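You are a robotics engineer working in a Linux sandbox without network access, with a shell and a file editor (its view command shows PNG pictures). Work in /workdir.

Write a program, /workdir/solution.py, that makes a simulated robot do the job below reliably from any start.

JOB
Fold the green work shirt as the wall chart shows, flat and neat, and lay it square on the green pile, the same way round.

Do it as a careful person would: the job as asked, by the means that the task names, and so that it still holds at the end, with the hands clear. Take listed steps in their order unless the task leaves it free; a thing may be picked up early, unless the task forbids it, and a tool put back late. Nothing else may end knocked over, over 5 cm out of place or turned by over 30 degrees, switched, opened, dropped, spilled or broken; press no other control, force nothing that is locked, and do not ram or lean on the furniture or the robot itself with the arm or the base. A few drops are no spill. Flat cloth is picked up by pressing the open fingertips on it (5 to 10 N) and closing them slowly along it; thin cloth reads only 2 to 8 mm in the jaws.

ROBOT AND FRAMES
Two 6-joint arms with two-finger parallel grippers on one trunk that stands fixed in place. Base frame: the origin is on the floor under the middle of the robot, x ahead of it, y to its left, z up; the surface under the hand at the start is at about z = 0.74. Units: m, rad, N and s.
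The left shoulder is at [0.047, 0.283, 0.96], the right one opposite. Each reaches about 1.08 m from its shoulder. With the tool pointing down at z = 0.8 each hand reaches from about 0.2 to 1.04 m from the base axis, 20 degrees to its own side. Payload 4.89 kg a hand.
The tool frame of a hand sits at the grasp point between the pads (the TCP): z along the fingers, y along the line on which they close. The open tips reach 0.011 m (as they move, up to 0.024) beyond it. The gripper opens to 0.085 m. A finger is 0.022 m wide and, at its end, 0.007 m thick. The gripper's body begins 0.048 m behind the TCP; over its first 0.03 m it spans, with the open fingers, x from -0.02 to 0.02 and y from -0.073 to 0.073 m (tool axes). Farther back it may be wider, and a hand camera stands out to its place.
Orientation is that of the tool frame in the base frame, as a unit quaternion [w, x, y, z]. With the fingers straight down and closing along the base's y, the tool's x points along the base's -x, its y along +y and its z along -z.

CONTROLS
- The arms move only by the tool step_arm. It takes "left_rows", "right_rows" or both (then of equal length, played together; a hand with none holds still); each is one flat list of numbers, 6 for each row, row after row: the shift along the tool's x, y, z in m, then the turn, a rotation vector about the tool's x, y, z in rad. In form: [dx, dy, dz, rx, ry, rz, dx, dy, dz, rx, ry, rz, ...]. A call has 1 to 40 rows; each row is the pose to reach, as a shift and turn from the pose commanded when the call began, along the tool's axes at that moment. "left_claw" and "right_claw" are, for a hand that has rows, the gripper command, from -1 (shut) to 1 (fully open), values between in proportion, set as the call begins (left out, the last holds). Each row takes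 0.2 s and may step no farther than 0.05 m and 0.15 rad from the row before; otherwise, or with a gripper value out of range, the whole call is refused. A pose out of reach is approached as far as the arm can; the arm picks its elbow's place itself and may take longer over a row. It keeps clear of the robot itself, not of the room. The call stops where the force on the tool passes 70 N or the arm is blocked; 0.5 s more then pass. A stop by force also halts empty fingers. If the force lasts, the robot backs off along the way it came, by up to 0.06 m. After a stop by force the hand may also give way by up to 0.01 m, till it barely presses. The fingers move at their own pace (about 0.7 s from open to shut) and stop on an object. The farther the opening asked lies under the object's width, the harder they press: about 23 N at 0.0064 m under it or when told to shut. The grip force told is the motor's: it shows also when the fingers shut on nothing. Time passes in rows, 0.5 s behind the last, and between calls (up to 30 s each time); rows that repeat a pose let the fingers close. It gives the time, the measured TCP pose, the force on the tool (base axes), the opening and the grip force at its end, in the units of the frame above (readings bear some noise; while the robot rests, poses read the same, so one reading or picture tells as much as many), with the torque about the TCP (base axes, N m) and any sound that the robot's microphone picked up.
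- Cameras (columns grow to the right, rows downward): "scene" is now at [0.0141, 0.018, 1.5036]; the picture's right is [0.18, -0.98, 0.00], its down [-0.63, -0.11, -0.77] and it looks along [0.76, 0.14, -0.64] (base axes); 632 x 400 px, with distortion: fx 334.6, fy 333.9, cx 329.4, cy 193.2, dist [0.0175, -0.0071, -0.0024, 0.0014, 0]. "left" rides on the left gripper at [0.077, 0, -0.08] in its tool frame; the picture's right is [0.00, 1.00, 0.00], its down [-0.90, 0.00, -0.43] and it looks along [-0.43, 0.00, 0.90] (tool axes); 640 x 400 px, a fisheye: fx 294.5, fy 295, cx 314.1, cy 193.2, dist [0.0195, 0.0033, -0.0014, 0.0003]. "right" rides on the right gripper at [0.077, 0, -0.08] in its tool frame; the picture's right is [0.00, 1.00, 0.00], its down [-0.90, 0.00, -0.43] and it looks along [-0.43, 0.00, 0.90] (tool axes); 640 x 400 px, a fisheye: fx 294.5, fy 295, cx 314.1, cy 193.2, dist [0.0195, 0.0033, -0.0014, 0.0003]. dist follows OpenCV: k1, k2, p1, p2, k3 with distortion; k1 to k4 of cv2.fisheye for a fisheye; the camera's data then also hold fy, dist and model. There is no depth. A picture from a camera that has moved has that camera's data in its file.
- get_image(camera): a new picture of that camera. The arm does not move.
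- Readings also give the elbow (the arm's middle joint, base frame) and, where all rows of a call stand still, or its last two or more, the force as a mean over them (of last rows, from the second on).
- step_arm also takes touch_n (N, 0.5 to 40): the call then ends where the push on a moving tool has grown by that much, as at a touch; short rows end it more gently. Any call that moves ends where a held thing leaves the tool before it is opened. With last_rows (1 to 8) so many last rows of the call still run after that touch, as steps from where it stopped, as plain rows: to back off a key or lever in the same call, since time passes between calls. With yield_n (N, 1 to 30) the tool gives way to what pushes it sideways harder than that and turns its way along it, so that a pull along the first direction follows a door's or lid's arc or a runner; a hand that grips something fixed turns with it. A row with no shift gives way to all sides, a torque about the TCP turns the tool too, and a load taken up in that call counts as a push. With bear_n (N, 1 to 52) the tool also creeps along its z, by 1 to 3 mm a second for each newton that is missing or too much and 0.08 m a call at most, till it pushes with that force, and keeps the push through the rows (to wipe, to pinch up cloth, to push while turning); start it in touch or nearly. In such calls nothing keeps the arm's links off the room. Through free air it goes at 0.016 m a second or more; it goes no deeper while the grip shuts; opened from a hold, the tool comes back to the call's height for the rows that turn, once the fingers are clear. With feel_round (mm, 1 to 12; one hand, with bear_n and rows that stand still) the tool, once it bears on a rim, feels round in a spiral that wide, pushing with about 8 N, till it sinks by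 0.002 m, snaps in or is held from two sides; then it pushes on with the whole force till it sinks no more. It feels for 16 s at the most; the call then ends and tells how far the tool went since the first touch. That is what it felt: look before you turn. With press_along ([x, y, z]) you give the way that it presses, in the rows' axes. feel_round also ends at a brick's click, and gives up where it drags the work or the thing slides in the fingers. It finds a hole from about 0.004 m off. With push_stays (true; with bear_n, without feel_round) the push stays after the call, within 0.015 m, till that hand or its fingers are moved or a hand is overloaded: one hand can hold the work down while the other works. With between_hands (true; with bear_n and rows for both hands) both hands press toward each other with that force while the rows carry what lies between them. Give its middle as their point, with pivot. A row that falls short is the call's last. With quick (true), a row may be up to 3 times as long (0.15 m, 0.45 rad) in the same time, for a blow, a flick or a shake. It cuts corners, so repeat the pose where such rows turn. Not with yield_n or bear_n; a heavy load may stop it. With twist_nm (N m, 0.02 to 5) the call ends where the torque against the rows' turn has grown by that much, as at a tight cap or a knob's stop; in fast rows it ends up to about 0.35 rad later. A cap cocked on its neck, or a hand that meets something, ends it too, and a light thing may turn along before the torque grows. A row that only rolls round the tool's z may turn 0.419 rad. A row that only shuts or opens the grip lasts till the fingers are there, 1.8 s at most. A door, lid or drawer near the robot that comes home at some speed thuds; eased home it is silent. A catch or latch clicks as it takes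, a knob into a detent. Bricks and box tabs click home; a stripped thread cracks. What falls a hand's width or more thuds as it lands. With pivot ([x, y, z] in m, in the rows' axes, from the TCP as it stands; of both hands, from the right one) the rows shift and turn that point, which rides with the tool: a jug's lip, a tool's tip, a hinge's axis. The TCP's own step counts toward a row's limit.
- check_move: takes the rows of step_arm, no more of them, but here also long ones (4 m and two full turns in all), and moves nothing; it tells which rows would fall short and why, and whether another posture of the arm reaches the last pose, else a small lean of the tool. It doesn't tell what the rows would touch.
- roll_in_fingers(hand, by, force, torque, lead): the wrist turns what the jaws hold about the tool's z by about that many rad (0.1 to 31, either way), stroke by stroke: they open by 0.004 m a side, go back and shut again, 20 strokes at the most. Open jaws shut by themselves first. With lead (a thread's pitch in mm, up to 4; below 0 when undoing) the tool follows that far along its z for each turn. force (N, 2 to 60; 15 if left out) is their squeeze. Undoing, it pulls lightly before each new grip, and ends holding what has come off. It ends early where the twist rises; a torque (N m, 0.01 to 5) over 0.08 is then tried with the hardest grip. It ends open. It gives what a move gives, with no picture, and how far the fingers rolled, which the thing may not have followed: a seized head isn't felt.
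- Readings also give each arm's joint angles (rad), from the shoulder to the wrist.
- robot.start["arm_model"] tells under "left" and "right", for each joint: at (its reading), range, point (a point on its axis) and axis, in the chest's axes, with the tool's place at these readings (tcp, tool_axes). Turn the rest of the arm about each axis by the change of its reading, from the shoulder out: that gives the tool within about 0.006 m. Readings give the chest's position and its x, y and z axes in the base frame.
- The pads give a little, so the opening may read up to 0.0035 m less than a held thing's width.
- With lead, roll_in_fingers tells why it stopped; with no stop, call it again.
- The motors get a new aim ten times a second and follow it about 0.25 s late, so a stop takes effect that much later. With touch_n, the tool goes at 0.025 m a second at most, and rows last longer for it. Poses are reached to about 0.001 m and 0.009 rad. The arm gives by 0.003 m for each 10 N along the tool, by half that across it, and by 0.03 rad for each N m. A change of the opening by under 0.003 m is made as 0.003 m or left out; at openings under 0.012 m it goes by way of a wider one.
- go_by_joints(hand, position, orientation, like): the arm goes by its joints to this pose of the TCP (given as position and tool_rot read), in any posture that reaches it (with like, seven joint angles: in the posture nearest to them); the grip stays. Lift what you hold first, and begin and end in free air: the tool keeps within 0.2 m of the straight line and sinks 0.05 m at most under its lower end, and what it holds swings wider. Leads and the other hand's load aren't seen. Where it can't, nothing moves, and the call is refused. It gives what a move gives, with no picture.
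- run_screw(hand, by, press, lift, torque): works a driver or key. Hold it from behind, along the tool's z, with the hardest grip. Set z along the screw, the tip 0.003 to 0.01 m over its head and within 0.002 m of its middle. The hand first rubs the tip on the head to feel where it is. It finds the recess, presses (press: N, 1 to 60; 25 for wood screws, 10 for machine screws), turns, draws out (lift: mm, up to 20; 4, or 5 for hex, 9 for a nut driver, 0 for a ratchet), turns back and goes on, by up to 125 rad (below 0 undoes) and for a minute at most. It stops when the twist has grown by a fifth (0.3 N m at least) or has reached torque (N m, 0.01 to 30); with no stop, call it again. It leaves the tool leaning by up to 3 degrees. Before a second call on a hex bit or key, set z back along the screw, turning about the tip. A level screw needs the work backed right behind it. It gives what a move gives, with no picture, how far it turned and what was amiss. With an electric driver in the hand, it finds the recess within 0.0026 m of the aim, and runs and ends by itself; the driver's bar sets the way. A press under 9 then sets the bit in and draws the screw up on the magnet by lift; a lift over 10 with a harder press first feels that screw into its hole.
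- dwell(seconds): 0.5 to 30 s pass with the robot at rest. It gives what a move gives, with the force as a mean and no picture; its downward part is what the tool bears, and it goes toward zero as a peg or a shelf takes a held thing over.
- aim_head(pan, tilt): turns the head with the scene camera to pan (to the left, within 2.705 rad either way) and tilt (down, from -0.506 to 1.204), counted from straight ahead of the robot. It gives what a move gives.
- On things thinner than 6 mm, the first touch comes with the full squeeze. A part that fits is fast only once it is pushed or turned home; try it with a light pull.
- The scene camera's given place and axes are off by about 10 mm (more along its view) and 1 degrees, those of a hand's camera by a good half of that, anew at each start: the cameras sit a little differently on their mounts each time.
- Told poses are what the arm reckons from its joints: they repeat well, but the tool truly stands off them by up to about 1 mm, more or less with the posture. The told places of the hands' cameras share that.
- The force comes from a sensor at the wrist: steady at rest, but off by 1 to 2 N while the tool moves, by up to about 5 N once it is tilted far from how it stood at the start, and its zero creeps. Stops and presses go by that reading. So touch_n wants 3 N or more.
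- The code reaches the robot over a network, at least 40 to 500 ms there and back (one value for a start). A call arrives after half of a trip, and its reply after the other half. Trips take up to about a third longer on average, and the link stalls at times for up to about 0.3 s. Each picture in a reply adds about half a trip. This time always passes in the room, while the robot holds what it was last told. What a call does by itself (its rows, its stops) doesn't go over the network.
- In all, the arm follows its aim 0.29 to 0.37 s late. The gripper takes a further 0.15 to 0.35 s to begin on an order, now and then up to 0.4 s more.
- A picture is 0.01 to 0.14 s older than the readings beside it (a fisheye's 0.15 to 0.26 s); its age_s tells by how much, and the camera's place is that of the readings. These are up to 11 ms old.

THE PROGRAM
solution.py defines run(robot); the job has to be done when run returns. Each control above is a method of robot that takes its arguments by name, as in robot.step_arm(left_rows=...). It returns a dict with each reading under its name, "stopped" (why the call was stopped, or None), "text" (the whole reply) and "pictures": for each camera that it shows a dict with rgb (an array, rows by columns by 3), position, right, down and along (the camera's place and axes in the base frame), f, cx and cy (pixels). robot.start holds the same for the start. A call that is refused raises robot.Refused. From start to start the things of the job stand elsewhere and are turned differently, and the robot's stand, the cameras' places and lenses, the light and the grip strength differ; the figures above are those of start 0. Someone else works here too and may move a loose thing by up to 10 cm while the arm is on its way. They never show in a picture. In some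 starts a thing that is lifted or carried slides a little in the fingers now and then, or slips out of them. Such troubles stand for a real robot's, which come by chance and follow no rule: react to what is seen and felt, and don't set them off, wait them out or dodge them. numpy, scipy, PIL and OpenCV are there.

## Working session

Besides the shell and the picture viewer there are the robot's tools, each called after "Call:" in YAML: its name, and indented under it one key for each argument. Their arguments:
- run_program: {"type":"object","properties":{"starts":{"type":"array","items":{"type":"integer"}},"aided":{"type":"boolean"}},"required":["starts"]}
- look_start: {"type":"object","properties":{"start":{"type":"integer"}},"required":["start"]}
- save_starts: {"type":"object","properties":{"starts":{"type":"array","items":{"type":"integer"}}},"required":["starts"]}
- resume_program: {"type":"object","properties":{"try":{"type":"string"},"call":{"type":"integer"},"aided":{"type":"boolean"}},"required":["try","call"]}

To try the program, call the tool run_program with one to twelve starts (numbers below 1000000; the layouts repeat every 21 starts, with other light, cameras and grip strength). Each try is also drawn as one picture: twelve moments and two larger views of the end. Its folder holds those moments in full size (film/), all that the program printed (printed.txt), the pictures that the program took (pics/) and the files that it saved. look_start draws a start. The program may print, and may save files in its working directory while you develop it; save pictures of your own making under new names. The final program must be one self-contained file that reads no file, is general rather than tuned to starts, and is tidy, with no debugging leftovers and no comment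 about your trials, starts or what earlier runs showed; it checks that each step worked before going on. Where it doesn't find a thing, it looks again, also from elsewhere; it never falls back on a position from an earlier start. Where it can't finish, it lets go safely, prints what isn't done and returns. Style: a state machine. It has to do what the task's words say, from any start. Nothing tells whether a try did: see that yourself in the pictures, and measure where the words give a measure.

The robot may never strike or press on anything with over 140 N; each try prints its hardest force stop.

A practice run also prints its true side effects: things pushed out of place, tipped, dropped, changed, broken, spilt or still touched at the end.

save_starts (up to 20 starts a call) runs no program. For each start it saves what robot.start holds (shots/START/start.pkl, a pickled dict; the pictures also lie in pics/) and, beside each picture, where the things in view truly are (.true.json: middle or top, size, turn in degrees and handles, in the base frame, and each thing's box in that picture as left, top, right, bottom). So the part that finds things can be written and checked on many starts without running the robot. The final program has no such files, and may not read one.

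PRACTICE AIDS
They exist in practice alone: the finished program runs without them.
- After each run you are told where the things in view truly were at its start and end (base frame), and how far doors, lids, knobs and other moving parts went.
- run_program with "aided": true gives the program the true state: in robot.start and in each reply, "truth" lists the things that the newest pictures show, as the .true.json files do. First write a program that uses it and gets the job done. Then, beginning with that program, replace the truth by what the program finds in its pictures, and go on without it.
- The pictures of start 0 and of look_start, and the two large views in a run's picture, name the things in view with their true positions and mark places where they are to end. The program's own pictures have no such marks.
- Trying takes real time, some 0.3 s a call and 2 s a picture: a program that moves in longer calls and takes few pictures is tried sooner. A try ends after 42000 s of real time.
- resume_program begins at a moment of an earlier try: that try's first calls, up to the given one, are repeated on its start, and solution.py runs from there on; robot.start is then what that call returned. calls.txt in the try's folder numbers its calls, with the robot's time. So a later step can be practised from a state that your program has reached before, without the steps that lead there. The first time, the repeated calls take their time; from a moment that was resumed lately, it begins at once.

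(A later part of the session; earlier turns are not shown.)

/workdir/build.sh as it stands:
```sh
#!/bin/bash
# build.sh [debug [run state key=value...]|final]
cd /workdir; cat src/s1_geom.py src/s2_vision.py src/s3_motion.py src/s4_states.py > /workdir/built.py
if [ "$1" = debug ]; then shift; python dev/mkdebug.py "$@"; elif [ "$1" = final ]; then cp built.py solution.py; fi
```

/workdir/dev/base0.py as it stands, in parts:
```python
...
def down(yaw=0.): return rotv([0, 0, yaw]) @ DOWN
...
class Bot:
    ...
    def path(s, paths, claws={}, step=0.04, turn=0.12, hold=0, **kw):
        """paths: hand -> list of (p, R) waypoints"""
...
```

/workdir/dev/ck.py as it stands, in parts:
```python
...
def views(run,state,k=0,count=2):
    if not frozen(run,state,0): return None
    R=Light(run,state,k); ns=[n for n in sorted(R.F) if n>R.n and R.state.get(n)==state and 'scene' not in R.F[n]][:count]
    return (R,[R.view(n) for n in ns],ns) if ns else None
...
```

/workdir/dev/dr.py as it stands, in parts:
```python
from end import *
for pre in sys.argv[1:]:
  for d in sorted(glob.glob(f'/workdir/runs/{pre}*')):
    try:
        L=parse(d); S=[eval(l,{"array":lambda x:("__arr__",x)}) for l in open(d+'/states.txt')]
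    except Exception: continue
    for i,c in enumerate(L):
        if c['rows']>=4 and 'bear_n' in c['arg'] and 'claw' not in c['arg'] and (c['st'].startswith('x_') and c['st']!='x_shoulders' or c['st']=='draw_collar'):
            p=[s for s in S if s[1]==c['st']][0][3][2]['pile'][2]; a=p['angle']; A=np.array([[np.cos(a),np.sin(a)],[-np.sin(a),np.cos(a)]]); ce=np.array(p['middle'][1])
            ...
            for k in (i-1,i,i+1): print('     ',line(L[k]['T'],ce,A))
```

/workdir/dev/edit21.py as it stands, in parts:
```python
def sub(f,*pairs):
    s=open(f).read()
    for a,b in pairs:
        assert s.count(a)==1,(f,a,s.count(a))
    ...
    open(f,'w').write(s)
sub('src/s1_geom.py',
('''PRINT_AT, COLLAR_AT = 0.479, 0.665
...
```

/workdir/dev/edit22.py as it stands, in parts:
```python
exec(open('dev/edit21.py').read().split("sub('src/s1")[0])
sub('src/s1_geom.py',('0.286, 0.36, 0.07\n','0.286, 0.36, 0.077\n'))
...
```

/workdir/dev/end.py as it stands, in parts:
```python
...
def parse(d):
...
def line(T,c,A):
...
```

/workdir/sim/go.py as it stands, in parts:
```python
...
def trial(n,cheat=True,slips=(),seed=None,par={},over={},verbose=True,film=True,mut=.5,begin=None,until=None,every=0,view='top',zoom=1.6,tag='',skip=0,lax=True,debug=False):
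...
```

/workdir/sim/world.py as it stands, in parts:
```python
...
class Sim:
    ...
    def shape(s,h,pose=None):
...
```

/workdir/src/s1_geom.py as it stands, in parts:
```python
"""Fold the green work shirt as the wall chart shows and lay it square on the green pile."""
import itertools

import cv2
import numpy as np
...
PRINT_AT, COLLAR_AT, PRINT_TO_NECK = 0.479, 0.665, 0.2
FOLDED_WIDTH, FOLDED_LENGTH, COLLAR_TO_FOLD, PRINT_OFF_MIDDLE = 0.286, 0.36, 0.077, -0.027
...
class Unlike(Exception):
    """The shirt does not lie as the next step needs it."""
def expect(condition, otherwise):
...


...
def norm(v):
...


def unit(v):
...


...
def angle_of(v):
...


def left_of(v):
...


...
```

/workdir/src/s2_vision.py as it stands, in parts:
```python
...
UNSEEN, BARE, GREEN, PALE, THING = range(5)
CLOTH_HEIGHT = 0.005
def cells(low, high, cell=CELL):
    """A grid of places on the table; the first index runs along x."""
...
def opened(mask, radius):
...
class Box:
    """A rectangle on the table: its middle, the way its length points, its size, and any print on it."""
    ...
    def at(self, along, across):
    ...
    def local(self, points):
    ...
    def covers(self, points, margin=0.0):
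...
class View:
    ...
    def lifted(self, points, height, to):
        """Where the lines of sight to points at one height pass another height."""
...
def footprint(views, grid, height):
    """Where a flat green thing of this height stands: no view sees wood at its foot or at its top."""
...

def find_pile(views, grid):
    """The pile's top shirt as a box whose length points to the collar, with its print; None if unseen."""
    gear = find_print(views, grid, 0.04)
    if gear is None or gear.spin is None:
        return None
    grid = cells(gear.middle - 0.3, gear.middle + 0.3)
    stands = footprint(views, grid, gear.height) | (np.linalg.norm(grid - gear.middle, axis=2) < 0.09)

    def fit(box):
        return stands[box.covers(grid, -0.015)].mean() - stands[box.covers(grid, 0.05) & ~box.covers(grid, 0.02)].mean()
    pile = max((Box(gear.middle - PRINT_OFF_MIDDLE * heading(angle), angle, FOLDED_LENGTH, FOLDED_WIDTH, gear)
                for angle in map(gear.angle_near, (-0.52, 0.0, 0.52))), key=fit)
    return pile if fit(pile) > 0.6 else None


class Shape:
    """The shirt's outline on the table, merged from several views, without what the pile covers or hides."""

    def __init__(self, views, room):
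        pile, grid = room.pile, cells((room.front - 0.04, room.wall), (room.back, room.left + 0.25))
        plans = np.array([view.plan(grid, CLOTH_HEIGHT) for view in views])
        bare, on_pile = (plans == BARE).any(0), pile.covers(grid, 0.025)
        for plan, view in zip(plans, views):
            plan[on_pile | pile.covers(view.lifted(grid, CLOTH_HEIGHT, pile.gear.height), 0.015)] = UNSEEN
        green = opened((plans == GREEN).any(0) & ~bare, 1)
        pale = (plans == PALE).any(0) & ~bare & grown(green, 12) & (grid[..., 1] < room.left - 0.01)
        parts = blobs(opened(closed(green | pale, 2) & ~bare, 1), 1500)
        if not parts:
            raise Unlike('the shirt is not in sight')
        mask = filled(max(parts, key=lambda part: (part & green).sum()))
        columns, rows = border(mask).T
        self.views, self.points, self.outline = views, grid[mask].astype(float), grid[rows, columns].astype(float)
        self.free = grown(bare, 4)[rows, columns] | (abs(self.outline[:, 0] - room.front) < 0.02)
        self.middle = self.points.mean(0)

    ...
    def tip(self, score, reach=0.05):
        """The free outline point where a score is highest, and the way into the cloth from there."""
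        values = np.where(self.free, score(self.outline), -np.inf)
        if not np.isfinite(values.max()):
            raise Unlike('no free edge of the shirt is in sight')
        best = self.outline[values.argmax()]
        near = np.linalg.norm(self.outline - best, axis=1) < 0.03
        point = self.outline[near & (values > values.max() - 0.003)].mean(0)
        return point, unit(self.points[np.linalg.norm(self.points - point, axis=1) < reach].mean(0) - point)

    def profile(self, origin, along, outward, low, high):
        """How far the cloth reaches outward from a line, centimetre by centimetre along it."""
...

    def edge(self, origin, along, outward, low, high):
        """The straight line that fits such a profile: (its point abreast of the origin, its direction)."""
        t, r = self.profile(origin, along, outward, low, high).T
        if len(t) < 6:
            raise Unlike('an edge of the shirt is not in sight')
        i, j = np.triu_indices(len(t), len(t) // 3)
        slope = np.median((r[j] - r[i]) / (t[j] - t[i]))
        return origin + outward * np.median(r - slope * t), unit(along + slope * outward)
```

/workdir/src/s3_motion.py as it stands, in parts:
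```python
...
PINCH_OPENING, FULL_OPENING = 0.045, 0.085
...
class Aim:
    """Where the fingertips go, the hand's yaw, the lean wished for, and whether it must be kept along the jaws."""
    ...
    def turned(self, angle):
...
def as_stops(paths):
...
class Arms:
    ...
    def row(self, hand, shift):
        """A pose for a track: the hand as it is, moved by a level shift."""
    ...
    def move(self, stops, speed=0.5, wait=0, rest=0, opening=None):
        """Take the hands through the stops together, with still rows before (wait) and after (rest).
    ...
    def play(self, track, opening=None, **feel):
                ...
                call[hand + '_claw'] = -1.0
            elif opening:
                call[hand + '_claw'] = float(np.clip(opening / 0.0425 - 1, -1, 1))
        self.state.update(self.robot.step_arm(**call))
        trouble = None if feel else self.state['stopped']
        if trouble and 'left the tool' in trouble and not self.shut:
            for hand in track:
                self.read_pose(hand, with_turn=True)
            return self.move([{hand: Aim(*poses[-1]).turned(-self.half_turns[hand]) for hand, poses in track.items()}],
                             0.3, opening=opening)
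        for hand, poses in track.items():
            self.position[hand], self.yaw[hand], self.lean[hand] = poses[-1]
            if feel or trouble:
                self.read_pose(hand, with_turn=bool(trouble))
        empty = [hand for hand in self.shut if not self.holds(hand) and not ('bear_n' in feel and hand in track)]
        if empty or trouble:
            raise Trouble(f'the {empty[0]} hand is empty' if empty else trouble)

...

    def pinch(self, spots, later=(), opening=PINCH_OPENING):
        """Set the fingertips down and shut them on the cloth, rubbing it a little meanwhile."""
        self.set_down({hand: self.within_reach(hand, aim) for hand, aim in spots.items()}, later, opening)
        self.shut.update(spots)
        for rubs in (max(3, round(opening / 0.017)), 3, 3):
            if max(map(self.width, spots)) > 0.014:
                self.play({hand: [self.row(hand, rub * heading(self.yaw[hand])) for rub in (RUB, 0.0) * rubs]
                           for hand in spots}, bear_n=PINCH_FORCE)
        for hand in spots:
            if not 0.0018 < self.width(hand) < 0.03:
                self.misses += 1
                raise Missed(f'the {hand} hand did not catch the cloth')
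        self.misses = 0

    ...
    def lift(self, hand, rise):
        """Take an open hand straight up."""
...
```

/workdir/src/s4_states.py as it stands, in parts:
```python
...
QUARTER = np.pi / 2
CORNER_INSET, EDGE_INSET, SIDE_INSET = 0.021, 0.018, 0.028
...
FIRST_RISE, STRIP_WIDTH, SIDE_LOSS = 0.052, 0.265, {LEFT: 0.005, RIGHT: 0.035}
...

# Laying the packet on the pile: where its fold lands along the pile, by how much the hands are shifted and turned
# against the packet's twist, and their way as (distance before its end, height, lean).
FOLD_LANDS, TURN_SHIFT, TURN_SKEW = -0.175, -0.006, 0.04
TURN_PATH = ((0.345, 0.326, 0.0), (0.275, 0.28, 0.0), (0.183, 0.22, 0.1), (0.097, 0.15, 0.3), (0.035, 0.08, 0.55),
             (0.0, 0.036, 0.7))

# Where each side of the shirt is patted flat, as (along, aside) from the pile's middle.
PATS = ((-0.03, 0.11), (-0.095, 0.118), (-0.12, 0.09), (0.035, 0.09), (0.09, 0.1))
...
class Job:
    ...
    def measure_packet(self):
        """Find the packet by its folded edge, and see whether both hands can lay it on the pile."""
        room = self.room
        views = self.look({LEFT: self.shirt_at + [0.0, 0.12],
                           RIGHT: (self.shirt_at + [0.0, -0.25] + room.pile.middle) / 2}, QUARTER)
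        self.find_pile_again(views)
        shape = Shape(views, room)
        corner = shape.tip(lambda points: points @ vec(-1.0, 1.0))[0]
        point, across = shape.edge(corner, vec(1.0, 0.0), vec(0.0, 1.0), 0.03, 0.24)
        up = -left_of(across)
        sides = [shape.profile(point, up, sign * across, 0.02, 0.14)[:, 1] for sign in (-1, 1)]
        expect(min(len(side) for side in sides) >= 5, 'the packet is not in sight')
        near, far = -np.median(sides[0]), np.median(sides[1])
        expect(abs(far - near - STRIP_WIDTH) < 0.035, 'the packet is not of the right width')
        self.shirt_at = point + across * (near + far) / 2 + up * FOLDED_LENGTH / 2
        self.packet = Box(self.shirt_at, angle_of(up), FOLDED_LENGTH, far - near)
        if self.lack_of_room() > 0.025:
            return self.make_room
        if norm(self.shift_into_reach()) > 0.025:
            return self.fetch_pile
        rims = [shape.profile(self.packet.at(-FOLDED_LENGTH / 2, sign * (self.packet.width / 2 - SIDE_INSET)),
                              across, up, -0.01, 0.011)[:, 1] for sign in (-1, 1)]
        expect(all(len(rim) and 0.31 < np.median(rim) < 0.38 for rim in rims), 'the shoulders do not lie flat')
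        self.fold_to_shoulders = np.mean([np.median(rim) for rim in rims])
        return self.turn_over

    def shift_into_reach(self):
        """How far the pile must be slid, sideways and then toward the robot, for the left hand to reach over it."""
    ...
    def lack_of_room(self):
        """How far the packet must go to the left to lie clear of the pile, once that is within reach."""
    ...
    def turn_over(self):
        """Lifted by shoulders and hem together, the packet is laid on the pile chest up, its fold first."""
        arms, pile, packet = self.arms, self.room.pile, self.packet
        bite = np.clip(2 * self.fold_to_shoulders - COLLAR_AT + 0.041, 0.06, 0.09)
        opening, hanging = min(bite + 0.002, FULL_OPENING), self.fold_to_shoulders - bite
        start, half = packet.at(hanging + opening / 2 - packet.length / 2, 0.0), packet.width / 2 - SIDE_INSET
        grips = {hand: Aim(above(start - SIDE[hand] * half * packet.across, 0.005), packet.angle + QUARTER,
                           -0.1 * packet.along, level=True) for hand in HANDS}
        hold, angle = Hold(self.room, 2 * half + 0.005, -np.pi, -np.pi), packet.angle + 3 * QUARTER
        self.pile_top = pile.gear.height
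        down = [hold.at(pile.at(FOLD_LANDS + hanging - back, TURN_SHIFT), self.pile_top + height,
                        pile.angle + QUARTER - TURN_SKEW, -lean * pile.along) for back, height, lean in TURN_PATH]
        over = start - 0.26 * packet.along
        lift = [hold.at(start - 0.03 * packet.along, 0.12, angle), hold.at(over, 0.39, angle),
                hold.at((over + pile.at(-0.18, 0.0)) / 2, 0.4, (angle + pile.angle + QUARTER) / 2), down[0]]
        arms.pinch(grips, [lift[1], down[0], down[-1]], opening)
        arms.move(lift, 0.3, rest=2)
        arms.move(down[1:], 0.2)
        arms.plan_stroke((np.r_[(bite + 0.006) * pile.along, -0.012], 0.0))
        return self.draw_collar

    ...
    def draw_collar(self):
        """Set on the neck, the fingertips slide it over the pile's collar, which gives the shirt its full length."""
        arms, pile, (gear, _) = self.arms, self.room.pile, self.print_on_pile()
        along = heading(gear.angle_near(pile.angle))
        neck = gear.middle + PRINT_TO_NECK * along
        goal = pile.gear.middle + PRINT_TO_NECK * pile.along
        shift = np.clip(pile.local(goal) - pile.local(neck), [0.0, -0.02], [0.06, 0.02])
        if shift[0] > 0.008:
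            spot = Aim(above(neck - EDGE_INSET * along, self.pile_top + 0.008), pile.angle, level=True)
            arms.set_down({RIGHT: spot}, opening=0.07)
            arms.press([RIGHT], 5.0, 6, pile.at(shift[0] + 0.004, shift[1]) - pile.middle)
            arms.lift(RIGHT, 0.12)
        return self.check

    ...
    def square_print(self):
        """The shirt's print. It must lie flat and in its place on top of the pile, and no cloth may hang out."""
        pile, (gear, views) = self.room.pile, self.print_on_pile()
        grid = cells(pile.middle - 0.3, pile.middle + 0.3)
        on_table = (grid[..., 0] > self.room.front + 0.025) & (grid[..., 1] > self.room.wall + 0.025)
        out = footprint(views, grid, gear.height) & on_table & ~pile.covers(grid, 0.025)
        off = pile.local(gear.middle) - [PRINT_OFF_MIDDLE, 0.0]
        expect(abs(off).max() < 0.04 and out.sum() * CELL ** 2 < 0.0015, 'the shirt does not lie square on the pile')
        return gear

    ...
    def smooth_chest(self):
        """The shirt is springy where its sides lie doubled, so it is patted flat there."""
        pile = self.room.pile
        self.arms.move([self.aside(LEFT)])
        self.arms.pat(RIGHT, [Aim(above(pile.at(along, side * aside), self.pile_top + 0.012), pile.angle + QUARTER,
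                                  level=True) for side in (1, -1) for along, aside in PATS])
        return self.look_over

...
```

```bash
cd /workdir/dev && python dr.py 021 022 | cut -c1-170; cat end.py | head -40
```

```text
021_start102 draw_collar {'bear_n': 5.0} hand [ 0.158 -0.   ] moved [ 0.018 -0.008]
      fold R -179 -132 L -167  149 | sh R  124 -134 L  128  153 | neck  144   16 z   5 | hem  138   52,  113  -50 | top   40 open 0.28
      fold R -178 -131 L -165  149 | sh R  125 -135 L  130  152 | neck  160    9 z   2 | hem  139   51,  114  -52 | top   40 open 0.28
      fold R -178 -131 L -166  149 | sh R  125 -134 L  130  152 | neck  155    9 z   2 | hem  138   51,  113  -50 | top   40 open 0.28
021_start104 draw_collar {'bear_n': 5.0} hand [0.158 0.   ] moved [ 0.016 -0.005]
      fold R -181 -131 L -177  140 | sh R  133 -145 L  137  147 | neck  140   10 z   8 | hem  131   67,  110  -59 | top   40 open 0.28
      fold R -181 -131 L -176  140 | sh R  133 -147 L  137  147 | neck  153    5 z   2 | hem  132   66,  111  -60 | top   40 open 0.29
      fold R -181 -131 L -176  140 | sh R  133 -147 L  137  147 | neck  150    6 z   2 | hem  131   67,  110  -60 | top   40 open 0.29
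021_start86 draw_collar {'bear_n': 5.0} hand [0.158 0.002] moved [ 0.014 -0.018]
      fold R -178 -108 L -164  161 | sh R  129 -111 L  144  143 | neck  146   25 z  12 | hem  136   54,  110  -51 | top   50 open 0.26
      fold R -178 -107 L -163  161 | sh R  130 -112 L  145  142 | neck  154   11 z  15 | hem  149   36,  111  -53 | top   49 open 0.27
      fold R -178 -108 L -163  161 | sh R  129 -112 L  145  142 | neck  152   14 z  12 | hem  149   35,  110  -53 | top   52 open 0.27
021_start89 draw_collar {'bear_n': 5.0} hand [0.158 0.   ] moved [ 0.013 -0.014]
      fold R -179 -136 L -170  149 | sh R  141 -113 L  137  153 | neck  151   21 z   2 | hem  127   50,  105  -62 | top   39 open 0.29
      fold R -179 -136 L -170  149 | sh R  145 -115 L  139  150 | neck  163   10 z   2 | hem  127   50,  105  -63 | top   39 open 0.29
      fold R -179 -136 L -170  149 | sh R  143 -113 L  138  150 | neck  159   11 z   2 | hem  126   50,  104  -63 | top   41 open 0.29
021_start93 draw_collar {'bear_n': 5.0} hand [ 0.158 -0.003] moved [ 0.029 -0.015]
      fold R -160 -128 L -179  126 | sh R  126 -111 L  150  128 | neck  129   12 z   7 | hem  150   65,   53  -66 | top   48 open 0.25
      fold R -159 -125 L -168  129 | sh R  174  -73 L  159  124 | neck  152   -1 z   7 | hem  165   62,   58  -66 | top   48 open 0.25
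      fold R -159 -125 L -169  129 | sh R  129 -114 L  160  121 | neck  147    0 z   9 | hem  160   56,   57  -66 | top   48 open 0.25
021_start94 draw_collar {'bear_n': 5.0} hand [0.158 0.001] moved [ 0.014 -0.004]
      fold R -176 -132 L -154  134 | sh R  120 -154 L  139  146 | neck  149    3 z   2 | hem  132   46,   93 -120 | top   45 open 0.28
      fold R -176 -132 L -145  141 | sh R  139 -138 L  142  144 | neck  162   -0 z   2 | hem  131   45,   94 -119 | top   45 open 0.29
      fold R -176 -132 L -152  134 | sh R  139 -137 L  142  144 | neck  158    0 z   2 | hem  131   45,   93 -120 | top   44 open 0.28
021_start95 draw_collar {'bear_n': 5.0} hand [ 0.158 -0.   ] moved [ 0.02  -0.008]
      fold R -184 -134 L -180  151 | sh R  139 -122 L  139  139 | neck  141   15 z   2 | hem  138   59,   92  -66 | top   41 open 0.28
      fold R -182 -133 L -178  150 | sh R  142 -127 L  142  137 | neck  159    8 z   2 | hem  139   57,   94  -67 | top   38 open 0.28
      fold R -183 -134 L -179  150 | sh R  141 -127 L  141  137 | neck  155    9 z   2 | hem  138   57,   92  -67 | top   38 open 0.28
021_start96 draw_collar {'bear_n': 5.0} hand [0.158 0.001] moved [ 0.016 -0.015]
      fold R -169 -118 L -167  142 | sh R  130 -134 L  144  143 | neck  145   14 z   4 | hem  145   64,  111  -51 | top   45 open 0.27
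      fold R -169 -117 L -165  141 | sh R  130 -134 L  145  143 | neck  159    3 z   2 | hem  148   61,  111  -52 | top   46 open 0.28
      fold R -169 -117 L -166  142 | sh R  130 -134 L  145  143 | neck  156    5 z   2 | hem  146   61,  111  -52 | top   46 open 0.28
021_start98 draw_collar {'bear_n': 5.0} hand [ 0.159 -0.001] moved [ 0.016 -0.001]
      fold R -177 -134 L -171  146 | sh R  126 -126 L  134  145 | neck  141   -2 z   2 | hem  130   49,  116  -52 | top   36 open 0.28
      fold R -177 -134 L -170  146 | sh R  140 -117 L  135  146 | neck  156   -4 z   2 | hem  130   48,  119  -53 | top   36 open 0.28
      fold R -177 -134 L -171  146 | sh R  139 -116 L  135  145 | neck  152   -3 z   2 | hem  129   47,  117  -52 | top   35 open 0.28
022_start106 draw_collar {'bear_n': 5.0} hand [ 0.159 -0.   ] moved [0.016 0.012]
      fold R -174 -132 L -142  134 | sh R  133 -146 L  147  127 | neck  147   -7 z   5 | hem  120   33,  123  -65 | top   44 open 0.27
      fold R -171 -130 L -141  133 | sh R  143 -140 L  147  127 | neck  162    2 z   2 | hem  121   35,  126  -64 | top   48 open 0.28
      fold R -172 -131 L -142  133 | sh R  141 -141 L  147  127 | neck  157    0 z   2 | hem  120   34,  125  -64 | top   47 open 0.27
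022_start110 draw_collar {'bear_n': 5.0} hand [0.157 0.   ] moved [ 0.015 -0.012]
      fold R -183 -142 L -180  144 | sh R  124 -146 L  131  159 | neck  150    8 z   2 | hem  127   47,   82 -115 | top   33 open 0.3
      fold R -183 -142 L -177  143 | sh R  147 -125 L  135  152 | neck  162   -3 z   2 | hem  126   46,   83 -115 | top   33 open 0.3
      fold R -183 -142 L -178  143 | sh R  124 -146 L  134  153 | neck  158   -2 z   2 | hem  126   46,   82 -115 | top   32 open 0.3
022_start112 draw_collar {'bear_n': 5.0} hand [0.157 0.001] moved [ 0.013 -0.003]
      fold R -174 -134 L -165  135 | sh R  135 -133 L  143  138 | neck  148    5 z   2 | hem  148   31,  121  -67 | top   45 open 0.28
      fold R -173 -133 L -164  135 | sh R  135 -133 L  153  129 | neck  160    0 z   2 | hem  155   30,  122  -67 | top   47 open 0.28
      fold R -174 -134 L -165  135 | sh R  136 -133 L  152  129 | neck  156    1 z   2 | hem  151   30,  120  -67 | top   45 open 0.28
022_start114 draw_collar {'bear_n': 5.0} hand [0.159 0.   ] moved [ 0.016 -0.012]
      fold R -172 -131 L -159  151 | sh R  126 -145 L  151  132 | neck  156    1 z   2 | hem  139   30,  118  -79 | top   40 open 0.28
      fold R -172 -130 L -156  151 | sh R  126 -146 L  154  125 | neck  170   -8 z   2 | hem  142   28,  118  -79 | top   41 open 0.28
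      fold R -172 -130 L -157  151 | sh R  126 -146 L  154  127 | neck  166   -7 z   2 | hem  140   28,  118  -79 | top   40 open 0.28
022_start116 draw_collar {'bear_n': 5.0} hand [0.158 0.   ] moved [ 0.018 -0.008]
      fold R -183 -140 L -183  147 | sh R  120 -139 L  132  153 | neck  145   17 z   2 | hem  127   31,  121  -92 | top   41 open 0.29
      fold R -183 -140 L -180  147 | sh R  141 -121 L  135  151 | neck  162    9 z   2 | hem  128   30,  122  -92 | top   41 open 0.3
      fold R -183 -140 L -181  147 | sh R  122 -139 L  134  151 | neck  156   10 z   2 | hem  126   29,  121  -91 | top   41 open 0.29
022_start118 draw_collar {'bear_n': 5.0} hand [0.159 0.001] moved [ 0.012 -0.01 ]
      fold R -183 -127 L -165  155 | sh R  123 -135 L  148  141 | neck  152   18 z   2 | hem  143   54,  110  -83 | top   41 open 0.28
      fold R -183 -127 L -164  155 | sh R  123 -135 L  151  135 | neck  162    8 z   2 | hem  143   53,  110  -84 | top   40 open 0.29
      fold R -183 -127 L -164  155 | sh R  123 -134 L  142  144 | neck  160   11 z   2 | hem  143   52,  110  -84 | top   41 open 0.29
022_start121 draw_collar {'bear_n': 5.0} hand [0.159 0.001] moved [0.015 0.018]
      fold R -190 -113 L -159  157 | sh R  125 -144 L  144  128 | neck  151  -23 z   2 | hem  106   34,   92  -98 | top   44 open 0.28
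      fold R -186 -112 L -159  157 | sh R  130 -140 L  148  124 | neck  165   -6 z   2 | hem  106   34,   92  -99 | top   47 open 0.29
      fold R -187 -113 L -160  157 | sh R  128 -142 L  144  128 | neck  159  -10 z   2 | hem  105   34,   92 -100 | top   46 open 0.28
"""end.py prefix [v]: the shirt in the true frame of the pile's top shirt, after each late state (v: each call)"""
import sys,re,glob,numpy as np
def parse(d):
    out=[]
    for l in open(d+'/log.txt'):
        m=re.match(r'#(\d+) (\S+) (\S+) rows=(\d+) (\{.*\}) t=(\S+) wall=(\d+)',l)
        if m: out.append(dict(n=int(m[1]),st=m[2],what=m[3],rows=int(m[4]),arg=m[5],t=m[6],wall=int(m[7]),H={},P=[],T=None,X=[])); continue
        s=l.strip()
        m=re.match(r'(left|right) (\[.*?\]) F (\[.*?\]) w (\S+)',s)
        if m: out[-1]['H'][m[1]]=(np.array(eval(m[2])),np.array(eval(m[3])),float(m[4]))
        elif s.startswith("T {'name': 'green work"): out[-1]['T']=eval(s[2:])
        elif s.startswith("T {'name': 'folded"): out[-1]['P'].append(eval(s[2:]))
        elif out: out[-1]['X'].append(s)
    last=None
    for c in out: c['new']=c['T'] is not None; last=c['T']=c['T'] or last
    return out
def frame(P):
    p=max(P,key=lambda t:t['centre'][2]); a=np.radians(p['yaw']+90)
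    return np.array(p['centre'][:2]),np.array([[np.cos(a),np.sin(a)],[-np.sin(a),np.cos(a)]])
def line(T,c,A):
    C=(np.array(T['corners'])[:,:2]-c)@A.T; C=C[np.lexsort((C[:,1],C[:,0]>0))]; O=(np.array(T['own_corners'])[:,:2]-c)@A.T; N=(np.array(T['neck'][:2])-c)@A.T
    f=lambda v:' '.join('%4.0f'%(x*1000) for x in np.ravel(v))
    return f"fold R {f(C[0])} L {f(C[1])} | sh R {f(C[2])} L {f(C[3])} | neck {f(N)} z{f(T['neck'][2]-.779)} | hem {f(O[0])}, {f(O[1])} | top {f(T['top_z']-.779)} open {T['lies_open']}"
if __name__=='__main__':
  for d in sorted(glob.glob(f'/workdir/runs/{sys.argv[1]}*')):
    L=parse(d); print(d.split('/')[-1]); V=len(sys.argv)>2
    for i,c in enumerate(L):
        if c['st'] not in('turn_over','draw_collar','check','smooth_chest','look_over','x_shoulders','x_last','return_pile'): continue
        before=[k['P'] for k in L[:i+1] if k['P'] and max(t['centre'][2] for t in k['P'])>.76]; after=[k['P'] for k in L[i:] if k['P'] and max(t['centre'][2] for t in k['P'])>.76]
        if not before and not after: continue
        ce,A=frame((after or before[::-1])[0])
        if V and c['what']=='step_arm' and c['st'] in sys.argv[2]: print('  ',c['n'],c['st'][:6],line(c['T'],ce,A),*['%s %s z%.3f F%s w%s'%(h[0],((q[:2]-ce)@A.T).round(3),q[2]-.779,np.r_[A@F[:2],F[2]].round(1),w) for h,(q,F,w) in c['H'].items()])
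        if not V and c['P'] and c['st'] in('check','look_over','x_last') and not any(k['P'] and k['st']==c['st'] for k in L[:i]): print('  %-9s'%c['st'],line(c['T'],ce,A))
```

```bash
cd /workdir && cat > dev/edit23.py <<'EOF'
exec(open('dev/edit21.py').read().split("sub('src/s1")[0])
sub('src/s1_geom.py', ('import itertools\n', 'import itertools\nimport re\n'))
sub('src/s2_vision.py',
('''def find_pile(views, grid):''',
'''def plans_around(pile, views, grid, margin):
    """What each view shows on the table, without what the pile covers or hides."""
    plans = np.array([view.plan(grid, CLOTH_HEIGHT) for view in views])
    for plan, view in zip(plans, views):
        hidden = pile.covers(grid, 0.025) | pile.covers(view.lifted(grid, CLOTH_HEIGHT, pile.gear.height), margin)
        plan[hidden & (plan != BARE)] = UNSEEN
    return plans


def find_pile(views, grid):'''),
('''    """The shirt's outline on the table, merged from several views, without what the pile covers or hides."""
''', '''    """The shirt's outline on the table, merged from several views."""
'''),
('''        pile, grid = room.pile, cells((room.front - 0.04, room.wall), (room.back, room.left + 0.25))
        plans = np.array([view.plan(grid, CLOTH_HEIGHT) for view in views])
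        bare, on_pile = (plans == BARE).any(0), pile.covers(grid, 0.025)
        for plan, view in zip(plans, views):
            plan[on_pile | pile.covers(view.lifted(grid, CLOTH_HEIGHT, pile.gear.height), 0.015)] = UNSEEN
''', '''        grid = cells((room.front - 0.04, room.wall), (room.back, room.left + 0.25))
        plans = plans_around(room.pile, views, grid, 0.015)
        bare = (plans == BARE).any(0)
'''),
('''    def edge(self, origin,''',
'''    def section(self, origin, along, low, high):
        """The cloth's middle and its width, over a stretch of a line."""
        across = left_of(along)
        sides = [self.profile(origin, along, sign * across, low, high)[:, 1] for sign in (-1, 1)]
        expect(min(map(len, sides)) >= 4, 'a side of the shirt is not in sight')
        right, left = -np.median(sides[0]), np.median(sides[1])
        return origin + along * (low + high) / 2 + across * (left + right) / 2, left - right

    def edge(self, origin,'''),
('''        if len(t) < 6:
            raise Unlike('an edge of the shirt is not in sight')
''', '''        expect(len(t) >= 6, 'an edge of the shirt is not in sight')
'''),
('''        if not np.isfinite(values.max()):
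            raise Unlike('no free edge of the shirt is in sight')
''', '''        expect(np.isfinite(values.max()), 'no free edge of the shirt is in sight')
'''),
('''        if not parts:
            raise Unlike('the shirt is not in sight')
''', '''        expect(parts, 'the shirt is not in sight')
'''))
sub('src/s3_motion.py',
('''            return self.move([{hand: Aim(*poses[-1]).turned(-self.half_turns[hand]) for hand, poses in track.items()}],
                             0.3, opening=opening)
''', '''            row = re.search(r'row (\\d+)', trouble)
            rest = {hand: [Aim(*pose).turned(-self.half_turns[hand]) for pose in poses[int(row[1]) - 1 if row else -1:]]
                    for hand, poses in track.items()}
            return self.move(as_stops(rest), opening=opening)
'''),
('''    def pinch(self, spots, later=(), opening=PINCH_OPENING):''', '''    def pinch(self, spots, later=(), opening=PINCH_OPENING, thinnest=0.0018):'''),
('''if not 0.0018 < self.width(hand) < 0.03:''', '''if not thinnest < self.width(hand) < 0.03:'''))
sub('src/s4_states.py',
('''# Laying the packet on the pile: where its fold lands along the pile, by how much the hands are shifted and turned
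# against the packet's twist, and their way as (distance before its end, height, lean).
FOLD_LANDS, TURN_SHIFT, TURN_SKEW = -0.175, -0.006, 0.04
''', '''# Laying the packet on the pile: where its fold lands along the pile, and the hands' way as (distance before its
# end, height, lean).
FOLD_LANDS = -0.178
'''),
('''# Where each side of the shirt is patted''', '''# Drawing the collar out: the slack between print and neck that it takes up, and its longest stroke.
COLLAR_SLACK, LONGEST_DRAW = 0.016, 0.036

# Where each side of the shirt is patted'''),
('''        """Find the packet by its folded edge, and see''', '''        """Find the packet by its folded edge and its sides, and see'''),
('''        up = -left_of(across)
        sides = [shape.profile(point, up, sign * across, 0.02, 0.14)[:, 1] for sign in (-1, 1)]
        expect(min(len(side) for side in sides) >= 5, 'the packet is not in sight')
        near, far = -np.median(sides[0]), np.median(sides[1])
        expect(abs(far - near - STRIP_WIDTH) < 0.035, 'the packet is not of the right width')
        self.shirt_at = point + across * (near + far) / 2 + up * FOLDED_LENGTH / 2
        self.packet = Box(self.shirt_at, angle_of(up), FOLDED_LENGTH, far - near)
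        if self.lack_of_room() > 0.025:
            return self.make_room
        if norm(self.shift_into_reach()) > 0.025:
            return self.fetch_pile
        rims = [shape.profile(self.packet.at(-FOLDED_LENGTH / 2, sign * (self.packet.width / 2 - SIDE_INSET)),
                              across, up, -0.01, 0.011)[:, 1] for sign in (-1, 1)]
''', '''        up = -left_of(across)
        waist, width = shape.section(point, up, 0.02, 0.14)
        expect(abs(width - FOLDED_WIDTH) < 0.035, 'the packet is not of the right width')
        self.shirt_at = waist + up * (FOLDED_LENGTH / 2 - 0.08)
        self.packet = Box(self.shirt_at, angle_of(up), FOLDED_LENGTH, width)
        if self.lack_of_room() > 0.025:
            return self.make_room
        if norm(self.shift_into_reach()) > 0.025:
            return self.fetch_pile
        chest, chest_width = shape.section(point, up, 0.23, 0.305)
        up, width = unit(chest - waist), min(width, chest_width)
        packet = self.packet = Box(waist + up * (FOLDED_LENGTH / 2 - 0.08), angle_of(up), FOLDED_LENGTH, width)
        rims = [shape.profile(packet.at(-FOLDED_LENGTH / 2, sign * (width / 2 - SIDE_INSET)), packet.across, up,
                              -0.01, 0.011)[:, 1] for sign in (-1, 1)]
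'''),
('''        down = [hold.at(pile.at(FOLD_LANDS + hanging - back, TURN_SHIFT), self.pile_top + height,
                        pile.angle + QUARTER - TURN_SKEW, -lean * pile.along) for back, height, lean in TURN_PATH]
''', '''        down = [hold.at(pile.at(FOLD_LANDS + hanging - back, 0.0), self.pile_top + height, pile.angle + QUARTER,
                        -lean * pile.along) for back, height, lean in TURN_PATH]
'''),
('''[lift[1], down[0], down[-1]], opening)''', '''[lift[1], down[0], down[-1]], opening, thinnest=0.004)'''),
('''        goal = pile.gear.middle + PRINT_TO_NECK * pile.along
        shift = np.clip(pile.local(goal) - pile.local(neck), [0.0, -0.02], [0.06, 0.02])
''', '''        goal = pile.gear.middle + (PRINT_TO_NECK + COLLAR_SLACK) * pile.along
        shift = np.clip(pile.local(goal) - pile.local(neck), [0.0, -0.02], [LONGEST_DRAW, 0.02])
'''),
('''pile.at(shift[0] + 0.004, shift[1]) - pile.middle)''', '''pile.at(*shift) - pile.middle)'''),
('''        out = footprint(views, grid, gear.height) & on_table & ~pile.covers(grid, 0.025)
''', '''        plans = plans_around(Box(pile.middle, pile.angle, pile.length, pile.width, gear), views, grid, 0.03)
        out = opened((plans == GREEN).any(0) & ~(plans == BARE).any(0), 2) & on_table
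'''),
('''self.pile_top + 0.012), pile.angle + QUARTER,
                                  level=True)''', '''self.pile_top + 0.013), pile.angle + QUARTER,
                                  level=True)'''))
EOF
python dev/edit23.py && : > src/extra.py && cat > src/variants.py <<'EOF'
COMMON=dict(LAX=('width','one side in','first side','on the pile','shoulders do'),END_ON=('check','look_over','x_last','measure_packet','fold_hem_up','fold_second_side','smooth_first_side'),STOP_AT=400,UNTIL=('take_any','take_tail'),BEGIN=None,SCAN=True,CLOSE=(),FORCE=None,SEE=())
V={}
EOF
./build.sh debug && python -c "import ast;ast.parse(open('solution.py').read())" && awk 'length>120' built.py
```

```text
starts []
```

```bash
cd /workdir/dev && (python endkin.py "range(0,11)" > /tmp/k1.txt 2>&1 & python endkin.py "range(11,21)" > /tmp/k2.txt 2>&1; wait; grep -v "^   " /tmp/k1.txt /tmp/k2.txt -h | cut -c1-200); nproc
```

```text
0 drag0.28 room0.05 fetch[0.02 0.22] gap0.05 patlean0.40 
1 drag0.31 fetch[-0.2   0.27] fetch[-0.24  0.02] gap0.02 patlean0.10 
2 drag0.31 fetch[-0.05  0.22] gap0.04 patlean0.00 
3 drag0.20 room0.05 fetch[0.02 0.12] gap0.05 patlean0.15 
4 drag0.14 gap0.05 patlean0.30 
5 drag0.11 gap0.03 patlean0.15 
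6 drag0.21 room0.10 fetch[-0.02  0.24] fetch[-0.06  0.01] gap0.03 patlean0.25 
7 drag0.10 gap0.03 patlean0.45 
8 drag0.20 fetch[0.01 0.11] gap0.05 patlean0.25 
9 drag0.31 fetch[-0.25  0.24] fetch[-0.23 -0.01] gap0.05 patlean0.35 
10 drag0.15 gap0.05 patlean0.15 
11 drag0.29 fetch[-0.17  0.14] fetch[-0.12 -0.02] gap0.05 patlean0.00 
12 drag0.31 fetch[-0.06  0.23] fetch[-0.06  0.  ] gap0.03 patlean0.00 
13 drag0.11 gap0.10 patlean0.30 
14 drag0.13 gap0.05 patlean0.10 
15 drag0.20 room0.10 fetch[0.01 0.21] gap0.05 patlean0.25 
16 drag0.19 fetch[-0.02  0.12] gap0.05 patlean0.30 
17 drag0.11 gap0.10 patlean0.25 
18 drag0.18 gap0.05 patlean0.05 
19 drag0.22 fetch[-0.03  0.16] gap0.02 patlean0.30 
20 drag0.18 fetch[-0.01  0.11] gap0.05 patlean0.20 
2
```

```bash
cd /workdir/sim && (timeout 550 python go.py 1 debug=True film=0 > /tmp/g1.txt 2>&1 & timeout 550 python go.py 5 film=0 > /tmp/g2.txt 2>&1; wait); tail -30 /tmp/g1.txt /tmp/g2.txt | cut -c1-220; grep -n "UNLIKE\|Traceback" /tmp/log.txt
```

```text
141:UNLIKE the shirt does not lie face down with one side in
226:UNLIKE the shoulders do not lie flat
245:UNLIKE the shoulders do not lie flat
264:UNLIKE the shoulders do not lie flattail: option used in invalid context -- 3
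```

```bash
cd /workdir/sim && cut -c1-220 /tmp/g1.txt | tail -n 30; cut -c1-220 /tmp/g2.txt | tail -n 30; sed -n 205,275p /tmp/log.txt | cut -c1-200
```

```text
  47.3 hang_by_hem 
       stretch 0.457 {'left': array([-0.238,  0.   ]), 'right': array([0.238, 0.   ])}
  62.3 take_shoulder 
  74.0 lay_face_down 
       stretch 0.602 {'left': array([-0.238,  0.   ]), 'right': array([-0.15 ,  0.625])}
  89.7 smooth_first_side -190..238(387) -190..238(411) -142..238(377) -142..360(463) -142..190(313) len 631 top 46
 103.5 fold_second_side -190..238(411) -190..238(405) -142..238(374) -142..360(472) -142..216(334) len 620 top 50
 120.6 fold_hem_up -190..71(241) -190..95(244) -142..119(242) -142..143(273) -142..166(292) len 624 top 63
 136.7 measure_packet 
 143.6 fetch_pile 
 157.0 measure_packet 
 163.1 fetch_pile 
 173.8 measure_packet 
 177.8 turn_over -190..71(222) -190..95(247) -142..143(257) -142..143(285) -166..166(295) len 352 top 72
turn_over: the left hand did not catch the cloth
 183.4 measure_packet 
 189.8 turn_over -190..71(213) -190..95(240) -142..143(255) -142..143(285) -166..166(294) len 353 top 73
turn_over: the left hand did not catch the cloth
 195.5 measure_packet 
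 202.1 turn_over -190..71(208) -190..95(239) -142..143(253) -142..143(285) -166..166(295) len 343 top 74
 220.5 draw_collar 
 235.5 check BAD up=1 size 261x297 fill 0.94 edges(n,f,r,l) [-22. -77. -18.  29.] yaw 9.3 collar 31 bump 32 t=236 rub 0.0 home [-0.227  0.274]
 239.1 return_pile 
 254.5 return_pile 
 269.9 return_pile 
 269.9 smooth_chest 
 311.6 look_over 
Done: the shirt lies folded on the pile.
room [-0.    -0.01   0.02   0.004  0.179] pile [-0.002  0.001] 0.017
1 look_over BAD up=1 size 262x299 fill 0.93 edges(n,f,r,l) [-21. -76. -19.  31.] yaw 9.6 collar 31 bump 32 t=324 rub 0.0 home [0.002 0.004] wall 29 ['right presses hard @184.3']
   0.0 survey 
   7.8 take_heap 
  15.8 lay_half_folded 
       stretch 0.517 {'left': array([-0.226,  0.024]), 'right': array([0.   , 0.499])}
  27.3 take_second_corner 
  39.0 hang_by_hem 
       stretch 0.456 {'left': array([-0.238,  0.   ]), 'right': array([0.238, 0.   ])}
  54.3 take_shoulder 
  66.0 lay_face_down 
       stretch 0.599 {'left': array([-0.238,  0.   ]), 'right': array([-0.142,  0.594])}
  81.2 smooth_first_side -190..238(404) -166..238(402) -142..238(379) -142..360(497) -142..238(359) len 597 top 93
  95.1 fold_second_side -190..238(386) -166..238(399) -142..238(379) -142..360(496) -142..238(359) len 597 top 95
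 112.7 fold_hem_up -166..95(245) -166..95(260) -166..95(239) -142..119(257) -142..119(232) len 593 top 62
 128.0 measure_packet 
       UNLIKE the shoulders do not lie flat
 134.2 turn_over -166..95(238) -166..95(240) -166..119(263) -142..119(261) -142..119(251) len 295 top 73
turn_over: the right hand did not catch the cloth
 140.0 measure_packet 
       UNLIKE the shoulders do not lie flat
 146.0 turn_over -166..95(216) -166..95(244) -166..119(270) -142..119(260) -142..119(253) len 298 top 70
 164.4 draw_collar 
 178.8 check BAD up=1 size 220x276 fill 0.87 edges(n,f,r,l) [-62. -77. -19.  12.] yaw 19.0 collar 4 bump 46 t=179 rub 0.0 home [0. 0.]
 181.9 return_pile 
 181.9 smooth_chest 
 223.1 look_over 
Done: the shirt lies folded on the pile.
room [-0.    -0.01   0.02   0.004  0.179] pile [-0. -0.] 0.003
5 look_over BAD up=1 size 220x276 fill 0.87 edges(n,f,r,l) [-62. -77. -19.  12.] yaw 19.0 collar 4 bump 46 t=228 rub 0.0 home [0. 0.] wall 22 ['overstretch 2 @125.6', 'overstretch 3 @126.7', 'right presses hard @138.5', 
#80 measure_packet get_image rows=0 {'camera': 'left'} t=162.10000000000912 wall=19 stopped=None
#81 measure_packet get_image rows=0 {'camera': 'right'} t=162.60000000000937 wall=19 stopped=None
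#82 measure_packet get_image rows=0 {'camera': 'scene'} t=163.10000000000963 wall=19 stopped=None
===== fetch_pile 161.60000000000886
#83 fetch_pile step_arm rows=4 {'quick': True} t=164.8000000000105 wall=19 stopped=None
     left [0.5, 0.2081, 1.183] F [0.0, 0.0, 0.0] w 0.045
#84 fetch_pile step_arm rows=9 {'quick': True, 'right_claw': 1.0} t=167.50000000001188 wall=19 stopped=None
     right [0.9723, -0.5107, 0.7609] F [0.0, 0.0, 0.0] w 0.085
#85 fetch_pile step_arm rows=7 {} t=169.80000000001306 wall=19 stopped=None
     right [0.8354, -0.5023, 0.761] F [0.0, 0.0, 0.0] w 0.085
#86 fetch_pile step_arm rows=6 {} t=171.90000000001413 wall=19 stopped=None
     right [0.7196, -0.4951, 0.7608] F [0.0, 0.0, 0.0] w 0.085
#87 fetch_pile step_arm rows=5 {'right_claw': 1.0} t=173.8000000000151 wall=20 stopped=None
     right [0.746, -0.4968, 0.923] F [0.0, 0.0, 0.0] w 0.085
===== measure_packet 173.8000000000151
#88 measure_packet step_arm rows=8 {'left_claw': 0.0588235294117645, 'quick': True, 'right_claw': 0.0588235294117645} t=176.30000000001638 wall=20 stopped=None
     left [0.5843, -0.0236, 1.1829] F [0.0, 0.0, 0.0] w 0.045
     right [0.5549, -0.4363, 1.1829] F [0.0, 0.0, 0.0] w 0.045
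#89 measure_packet get_image rows=0 {'camera': 'left'} t=176.80000000001664 wall=20 stopped=None
#90 measure_packet get_image rows=0 {'camera': 'right'} t=177.3000000000169 wall=20 stopped=None
#91 measure_packet get_image rows=0 {'camera': 'scene'} t=177.80000000001715 wall=20 stopped=None
UNLIKE the shoulders do not lie flat
===== turn_over 176.30000000001638
     pinch {'left': ([0.471, -0.239, 0.745], 0.08), 'right': ([0.698, -0.221, 0.745], 0.08)}
#92 turn_over step_arm rows=9 {'quick': True, 'left_claw': 0.45882352941176463, 'right_claw': 0.45882352941176463} t=180.50000000001853 wall=20 stopped=None
     left [0.4715, -0.2415, 0.766] F [0.0, 0.0, 16.6] w 0.062
     right [0.7008, -0.2229, 0.7675] F [0.0, 0.0, 21.9] w 0.062
#93 turn_over step_arm rows=8 {'bear_n': 6.5, 'left_claw': -1.0, 'right_claw': -1.0} t=183.42000000002002 wall=20 stopped=None
     left [0.4716, -0.2418, 0.7643] F [2.3, 0.2, 1.1] w 0.0035
     right [0.7013, -0.2233, 0.7653] F [-2.3, -0.2, -0.8] w 0.0075
===== measure_packet 183.42000000002002
#94 measure_packet step_arm rows=7 {'quick': True, 'left_claw': 0.0588235294117645, 'right_claw': 0.0588235294117645} t=186.16000000002143 wall=21 stopped=None
     left [0.4792, -0.1712, 0.9833] F [0.0, 0.0, 0.0] w 0.045
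     right [0.6831, -0.2923, 0.9844] F [0.0, 0.0, 0.0] w 0.045
#95 measure_packet step_arm rows=6 {'quick': True, 'left_claw': 0.0588235294117645, 'right_claw': 0.0588235294117645} t=188.2600000000225 wall=21 stopped=None
     left [0.5859, -0.0214, 1.1824] F [0.0, 0.0, 0.0] w 0.045
     right [0.5538, -0.4349, 1.1829] F [0.0, 0.0, 0.0] w 0.045
#96 measure_packet get_image rows=0 {'camera': 'left'} t=188.76000000002276 wall=21 stopped=None
#97 measure_packet get_image rows=0 {'camera': 'right'} t=189.260000000023 wall=21 stopped=None
#98 measure_packet get_image rows=0 {'camera': 'scene'} t=189.76000000002327 wall=21 stopped=None
UNLIKE the shoulders do not lie flat
===== turn_over 188.2600000000225
     pinch {'left': ([0.476, -0.249, 0.745], 0.07), 'right': ([0.694, -0.233, 0.745], 0.07)}
#99 turn_over step_arm rows=9 {'quick': True, 'left_claw': 0.45882352941176463, 'right_claw': 0.45882352941176463} t=192.46000000002465 wall=21 stopped=None
     left [0.4765, -0.2514, 0.7632] F [0.0, 0.0, 7.2] w 0.062
     right [0.6974, -0.2351, 0.7698] F [0.0, 0.0, 40.8] w 0.062
#100 turn_over step_arm rows=8 {'bear_n': 6.5, 'left_claw': -1.0, 'right_claw': -1.0} t=195.54000000002623 wall=22 stopped=None
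     left [0.4765, -0.2514, 0.7644] F [1.9, 0.1, 10.5] w 0.004
     right [0.6986, -0.2357, 0.7682] F [-1.9, -0.1, -0.9] w 0.0055
===== measure_packet 195.54000000002623
#101 measure_packet step_arm rows=7 {'quick': True, 'left_claw': 0.0588235294117645, 'right_claw': 0.0588235294117645} t=198.28000000002763 wall=22 stopped=None
     left [0.4544, -0.2181, 0.9307] F [0.0, 0.0, 0.0] w 0.045
     right [0.7191, -0.2685, 0.9371] F [0.0, 0.0, 0.0] w 0.045
#102 measure_packet step_arm rows=7 {'quick': True, 'left_claw': 0.0588235294117645, 'right_claw': 0.0588235294117645} t=200.5800000000288 wall=22 stopped=None
     left [0.5867, -0.0304, 1.1795] F [0.0, 0.0, 0.0] w 0.045
     right [0.5539, -0.4395, 1.183] F [0.0, 0.0, 0.0] w 0.045
#103 measure_packet get_image rows=0 {'camera': 'left'} t=201.08000000002906 wall=22 stopped=None
#104 measure_packet get_image rows=0 {'camera': 'right'} t=201.58000000002932 wall=22 stopped=None
#105 measure_packet get_image rows=0 {'camera': 'scene'} t=202.08000000002957 wall=22 stopped=None
UNLIKE the shoulders do not lie flat
===== turn_over 200.5800000000288
     pinch {'left': ([0.484, -0.252, 0.745], 0.08), 'right': ([0.697, -0.234, 0.745], 0.08)}
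#106 turn_over step_arm rows=9 {'quick': True, 'left_claw': 0.45882352941176463, 'right_claw': 0.45882352941176463} t=204.78000000003095 wall=22 stopped=None
     left [0.4845, -0.2539, 0.7632] F [0.0, 0.0, 7.1] w 0.062
     right [0.7006, -0.2357, 0.7697] F [0.0, 0.0, 41.0] w 0.062
#107 turn_over step_arm rows=8 {'bear_n': 6.5, 'left_claw': -1.0, 'right_claw': -1.0} t=208.0000000000326 wall=23 stopped=None
     left [0.4845, -0.2539, 0.7644] F [2.3, 0.2, 10.6] w 0.0055
     right [0.7023, -0.2365, 0.7709] F [-2.3, -0.2, -0.9] w 0.006
#108 turn_over step_arm rows=9 {'quick': True, 'left_claw': -1.0, 'right_claw': -1.0} t=210.70000000003398 wall=23 stopped=None
     left [0.457, 0.0071, 1.1494] F [4.8, 0.3, -0.7] w 0.0055
     right [0.6783, 0.023, 1.1528] F [-4.8, -0.3, -0.9] w 0.006
```

```bash
cd /workdir/sim && cat > /tmp/chk.py <<'EOF'
import sys; sys.path.insert(0,'/workdir/sim')
from go import *
for n in eval(sys.argv[1]):
    s,job,G=trial(n,until='turn_over',film=0,verbose=False)
    p=job.packet; L=p.local(s.c.x[:,:2])
    print(n,'angle %.3f width %.3f f2s %.3f'%(p.angle+np.pi/2,p.width,job.fold_to_shoulders),'fold at %.3f'%L[:,0].min(),[(a,np.round([L[k,1].min(),L[k,1].max()],3).tolist()) for a in(-.1,.0,.09) for k in [abs(L[:,0]-a)<.02]])
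EOF
(timeout 500 python /tmp/chk.py "[1,5,7]" > /tmp/g1.txt 2>&1 & timeout 500 python /tmp/chk.py "[11,13,18]" > /tmp/g2.txt 2>&1; wait); grep -h angle /tmp/g1.txt /tmp/g2.txt
```

```text
1 angle 0.032 width 0.282 f2s 0.300 fold at -0.192 [(-0.1, [-0.139, 0.14]), (0.0, [-0.145, 0.141]), (0.09, [-0.156, 0.144])]
5 angle 0.080 width 0.259 f2s 0.276 fold at -0.183 [(-0.1, [-0.132, 0.135]), (0.0, [-0.144, 0.131]), (0.09, [-0.124, 0.129])]
7 angle -0.058 width 0.233 f2s 0.266 fold at -0.187 [(-0.1, [-0.142, 0.131]), (0.0, [-0.138, 0.134]), (0.09, [-0.123, 0.102])]
11 angle 0.060 width 0.267 f2s 0.314 fold at -0.186 [(-0.1, [-0.13, 0.134]), (0.0, [-0.135, 0.134]), (0.09, [-0.138, 0.145])]
```

```bash
cut -c1-200 /tmp/g2.txt | tail -n 20; cd /workdir; ./build.sh debug; cp -r src dev/src_023
```

```text
       UNLIKE the shoulders do not lie flat
11 measure_packet -166..166(238) -166..95(254) -166..95(256) -166..95(261) -166..119(263) len 331 top 57 wall 26 []
11 angle 0.060 width 0.267 f2s 0.314 fold at -0.186 [(-0.1, [-0.13, 0.134]), (0.0, [-0.135, 0.134]), (0.09, [-0.138, 0.145])]
take_heap: the cloth is out of reach
take_heap: the cloth is out of reach
take_heap: the cloth is out of reach
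       UNLIKE the shirt does not come open
take_tail: the shirt does not come open
Not done: folding the shirt onto the pile.
13 return_pile 166..-142(81) -95..-214(86) -71..-214(88) -119..360(162) -24..216(116) len 348 top 98 wall 155 ['left presses hard @629.9']
Traceback (most recent call last):
  File "/tmp/chk.py", line 5, in <module>
    p=job.packet; L=p.local(s.c.x[:,:2])
                    ^^^^^^^
AttributeError: 'NoneType' object has no attribute 'local'
starts []
```

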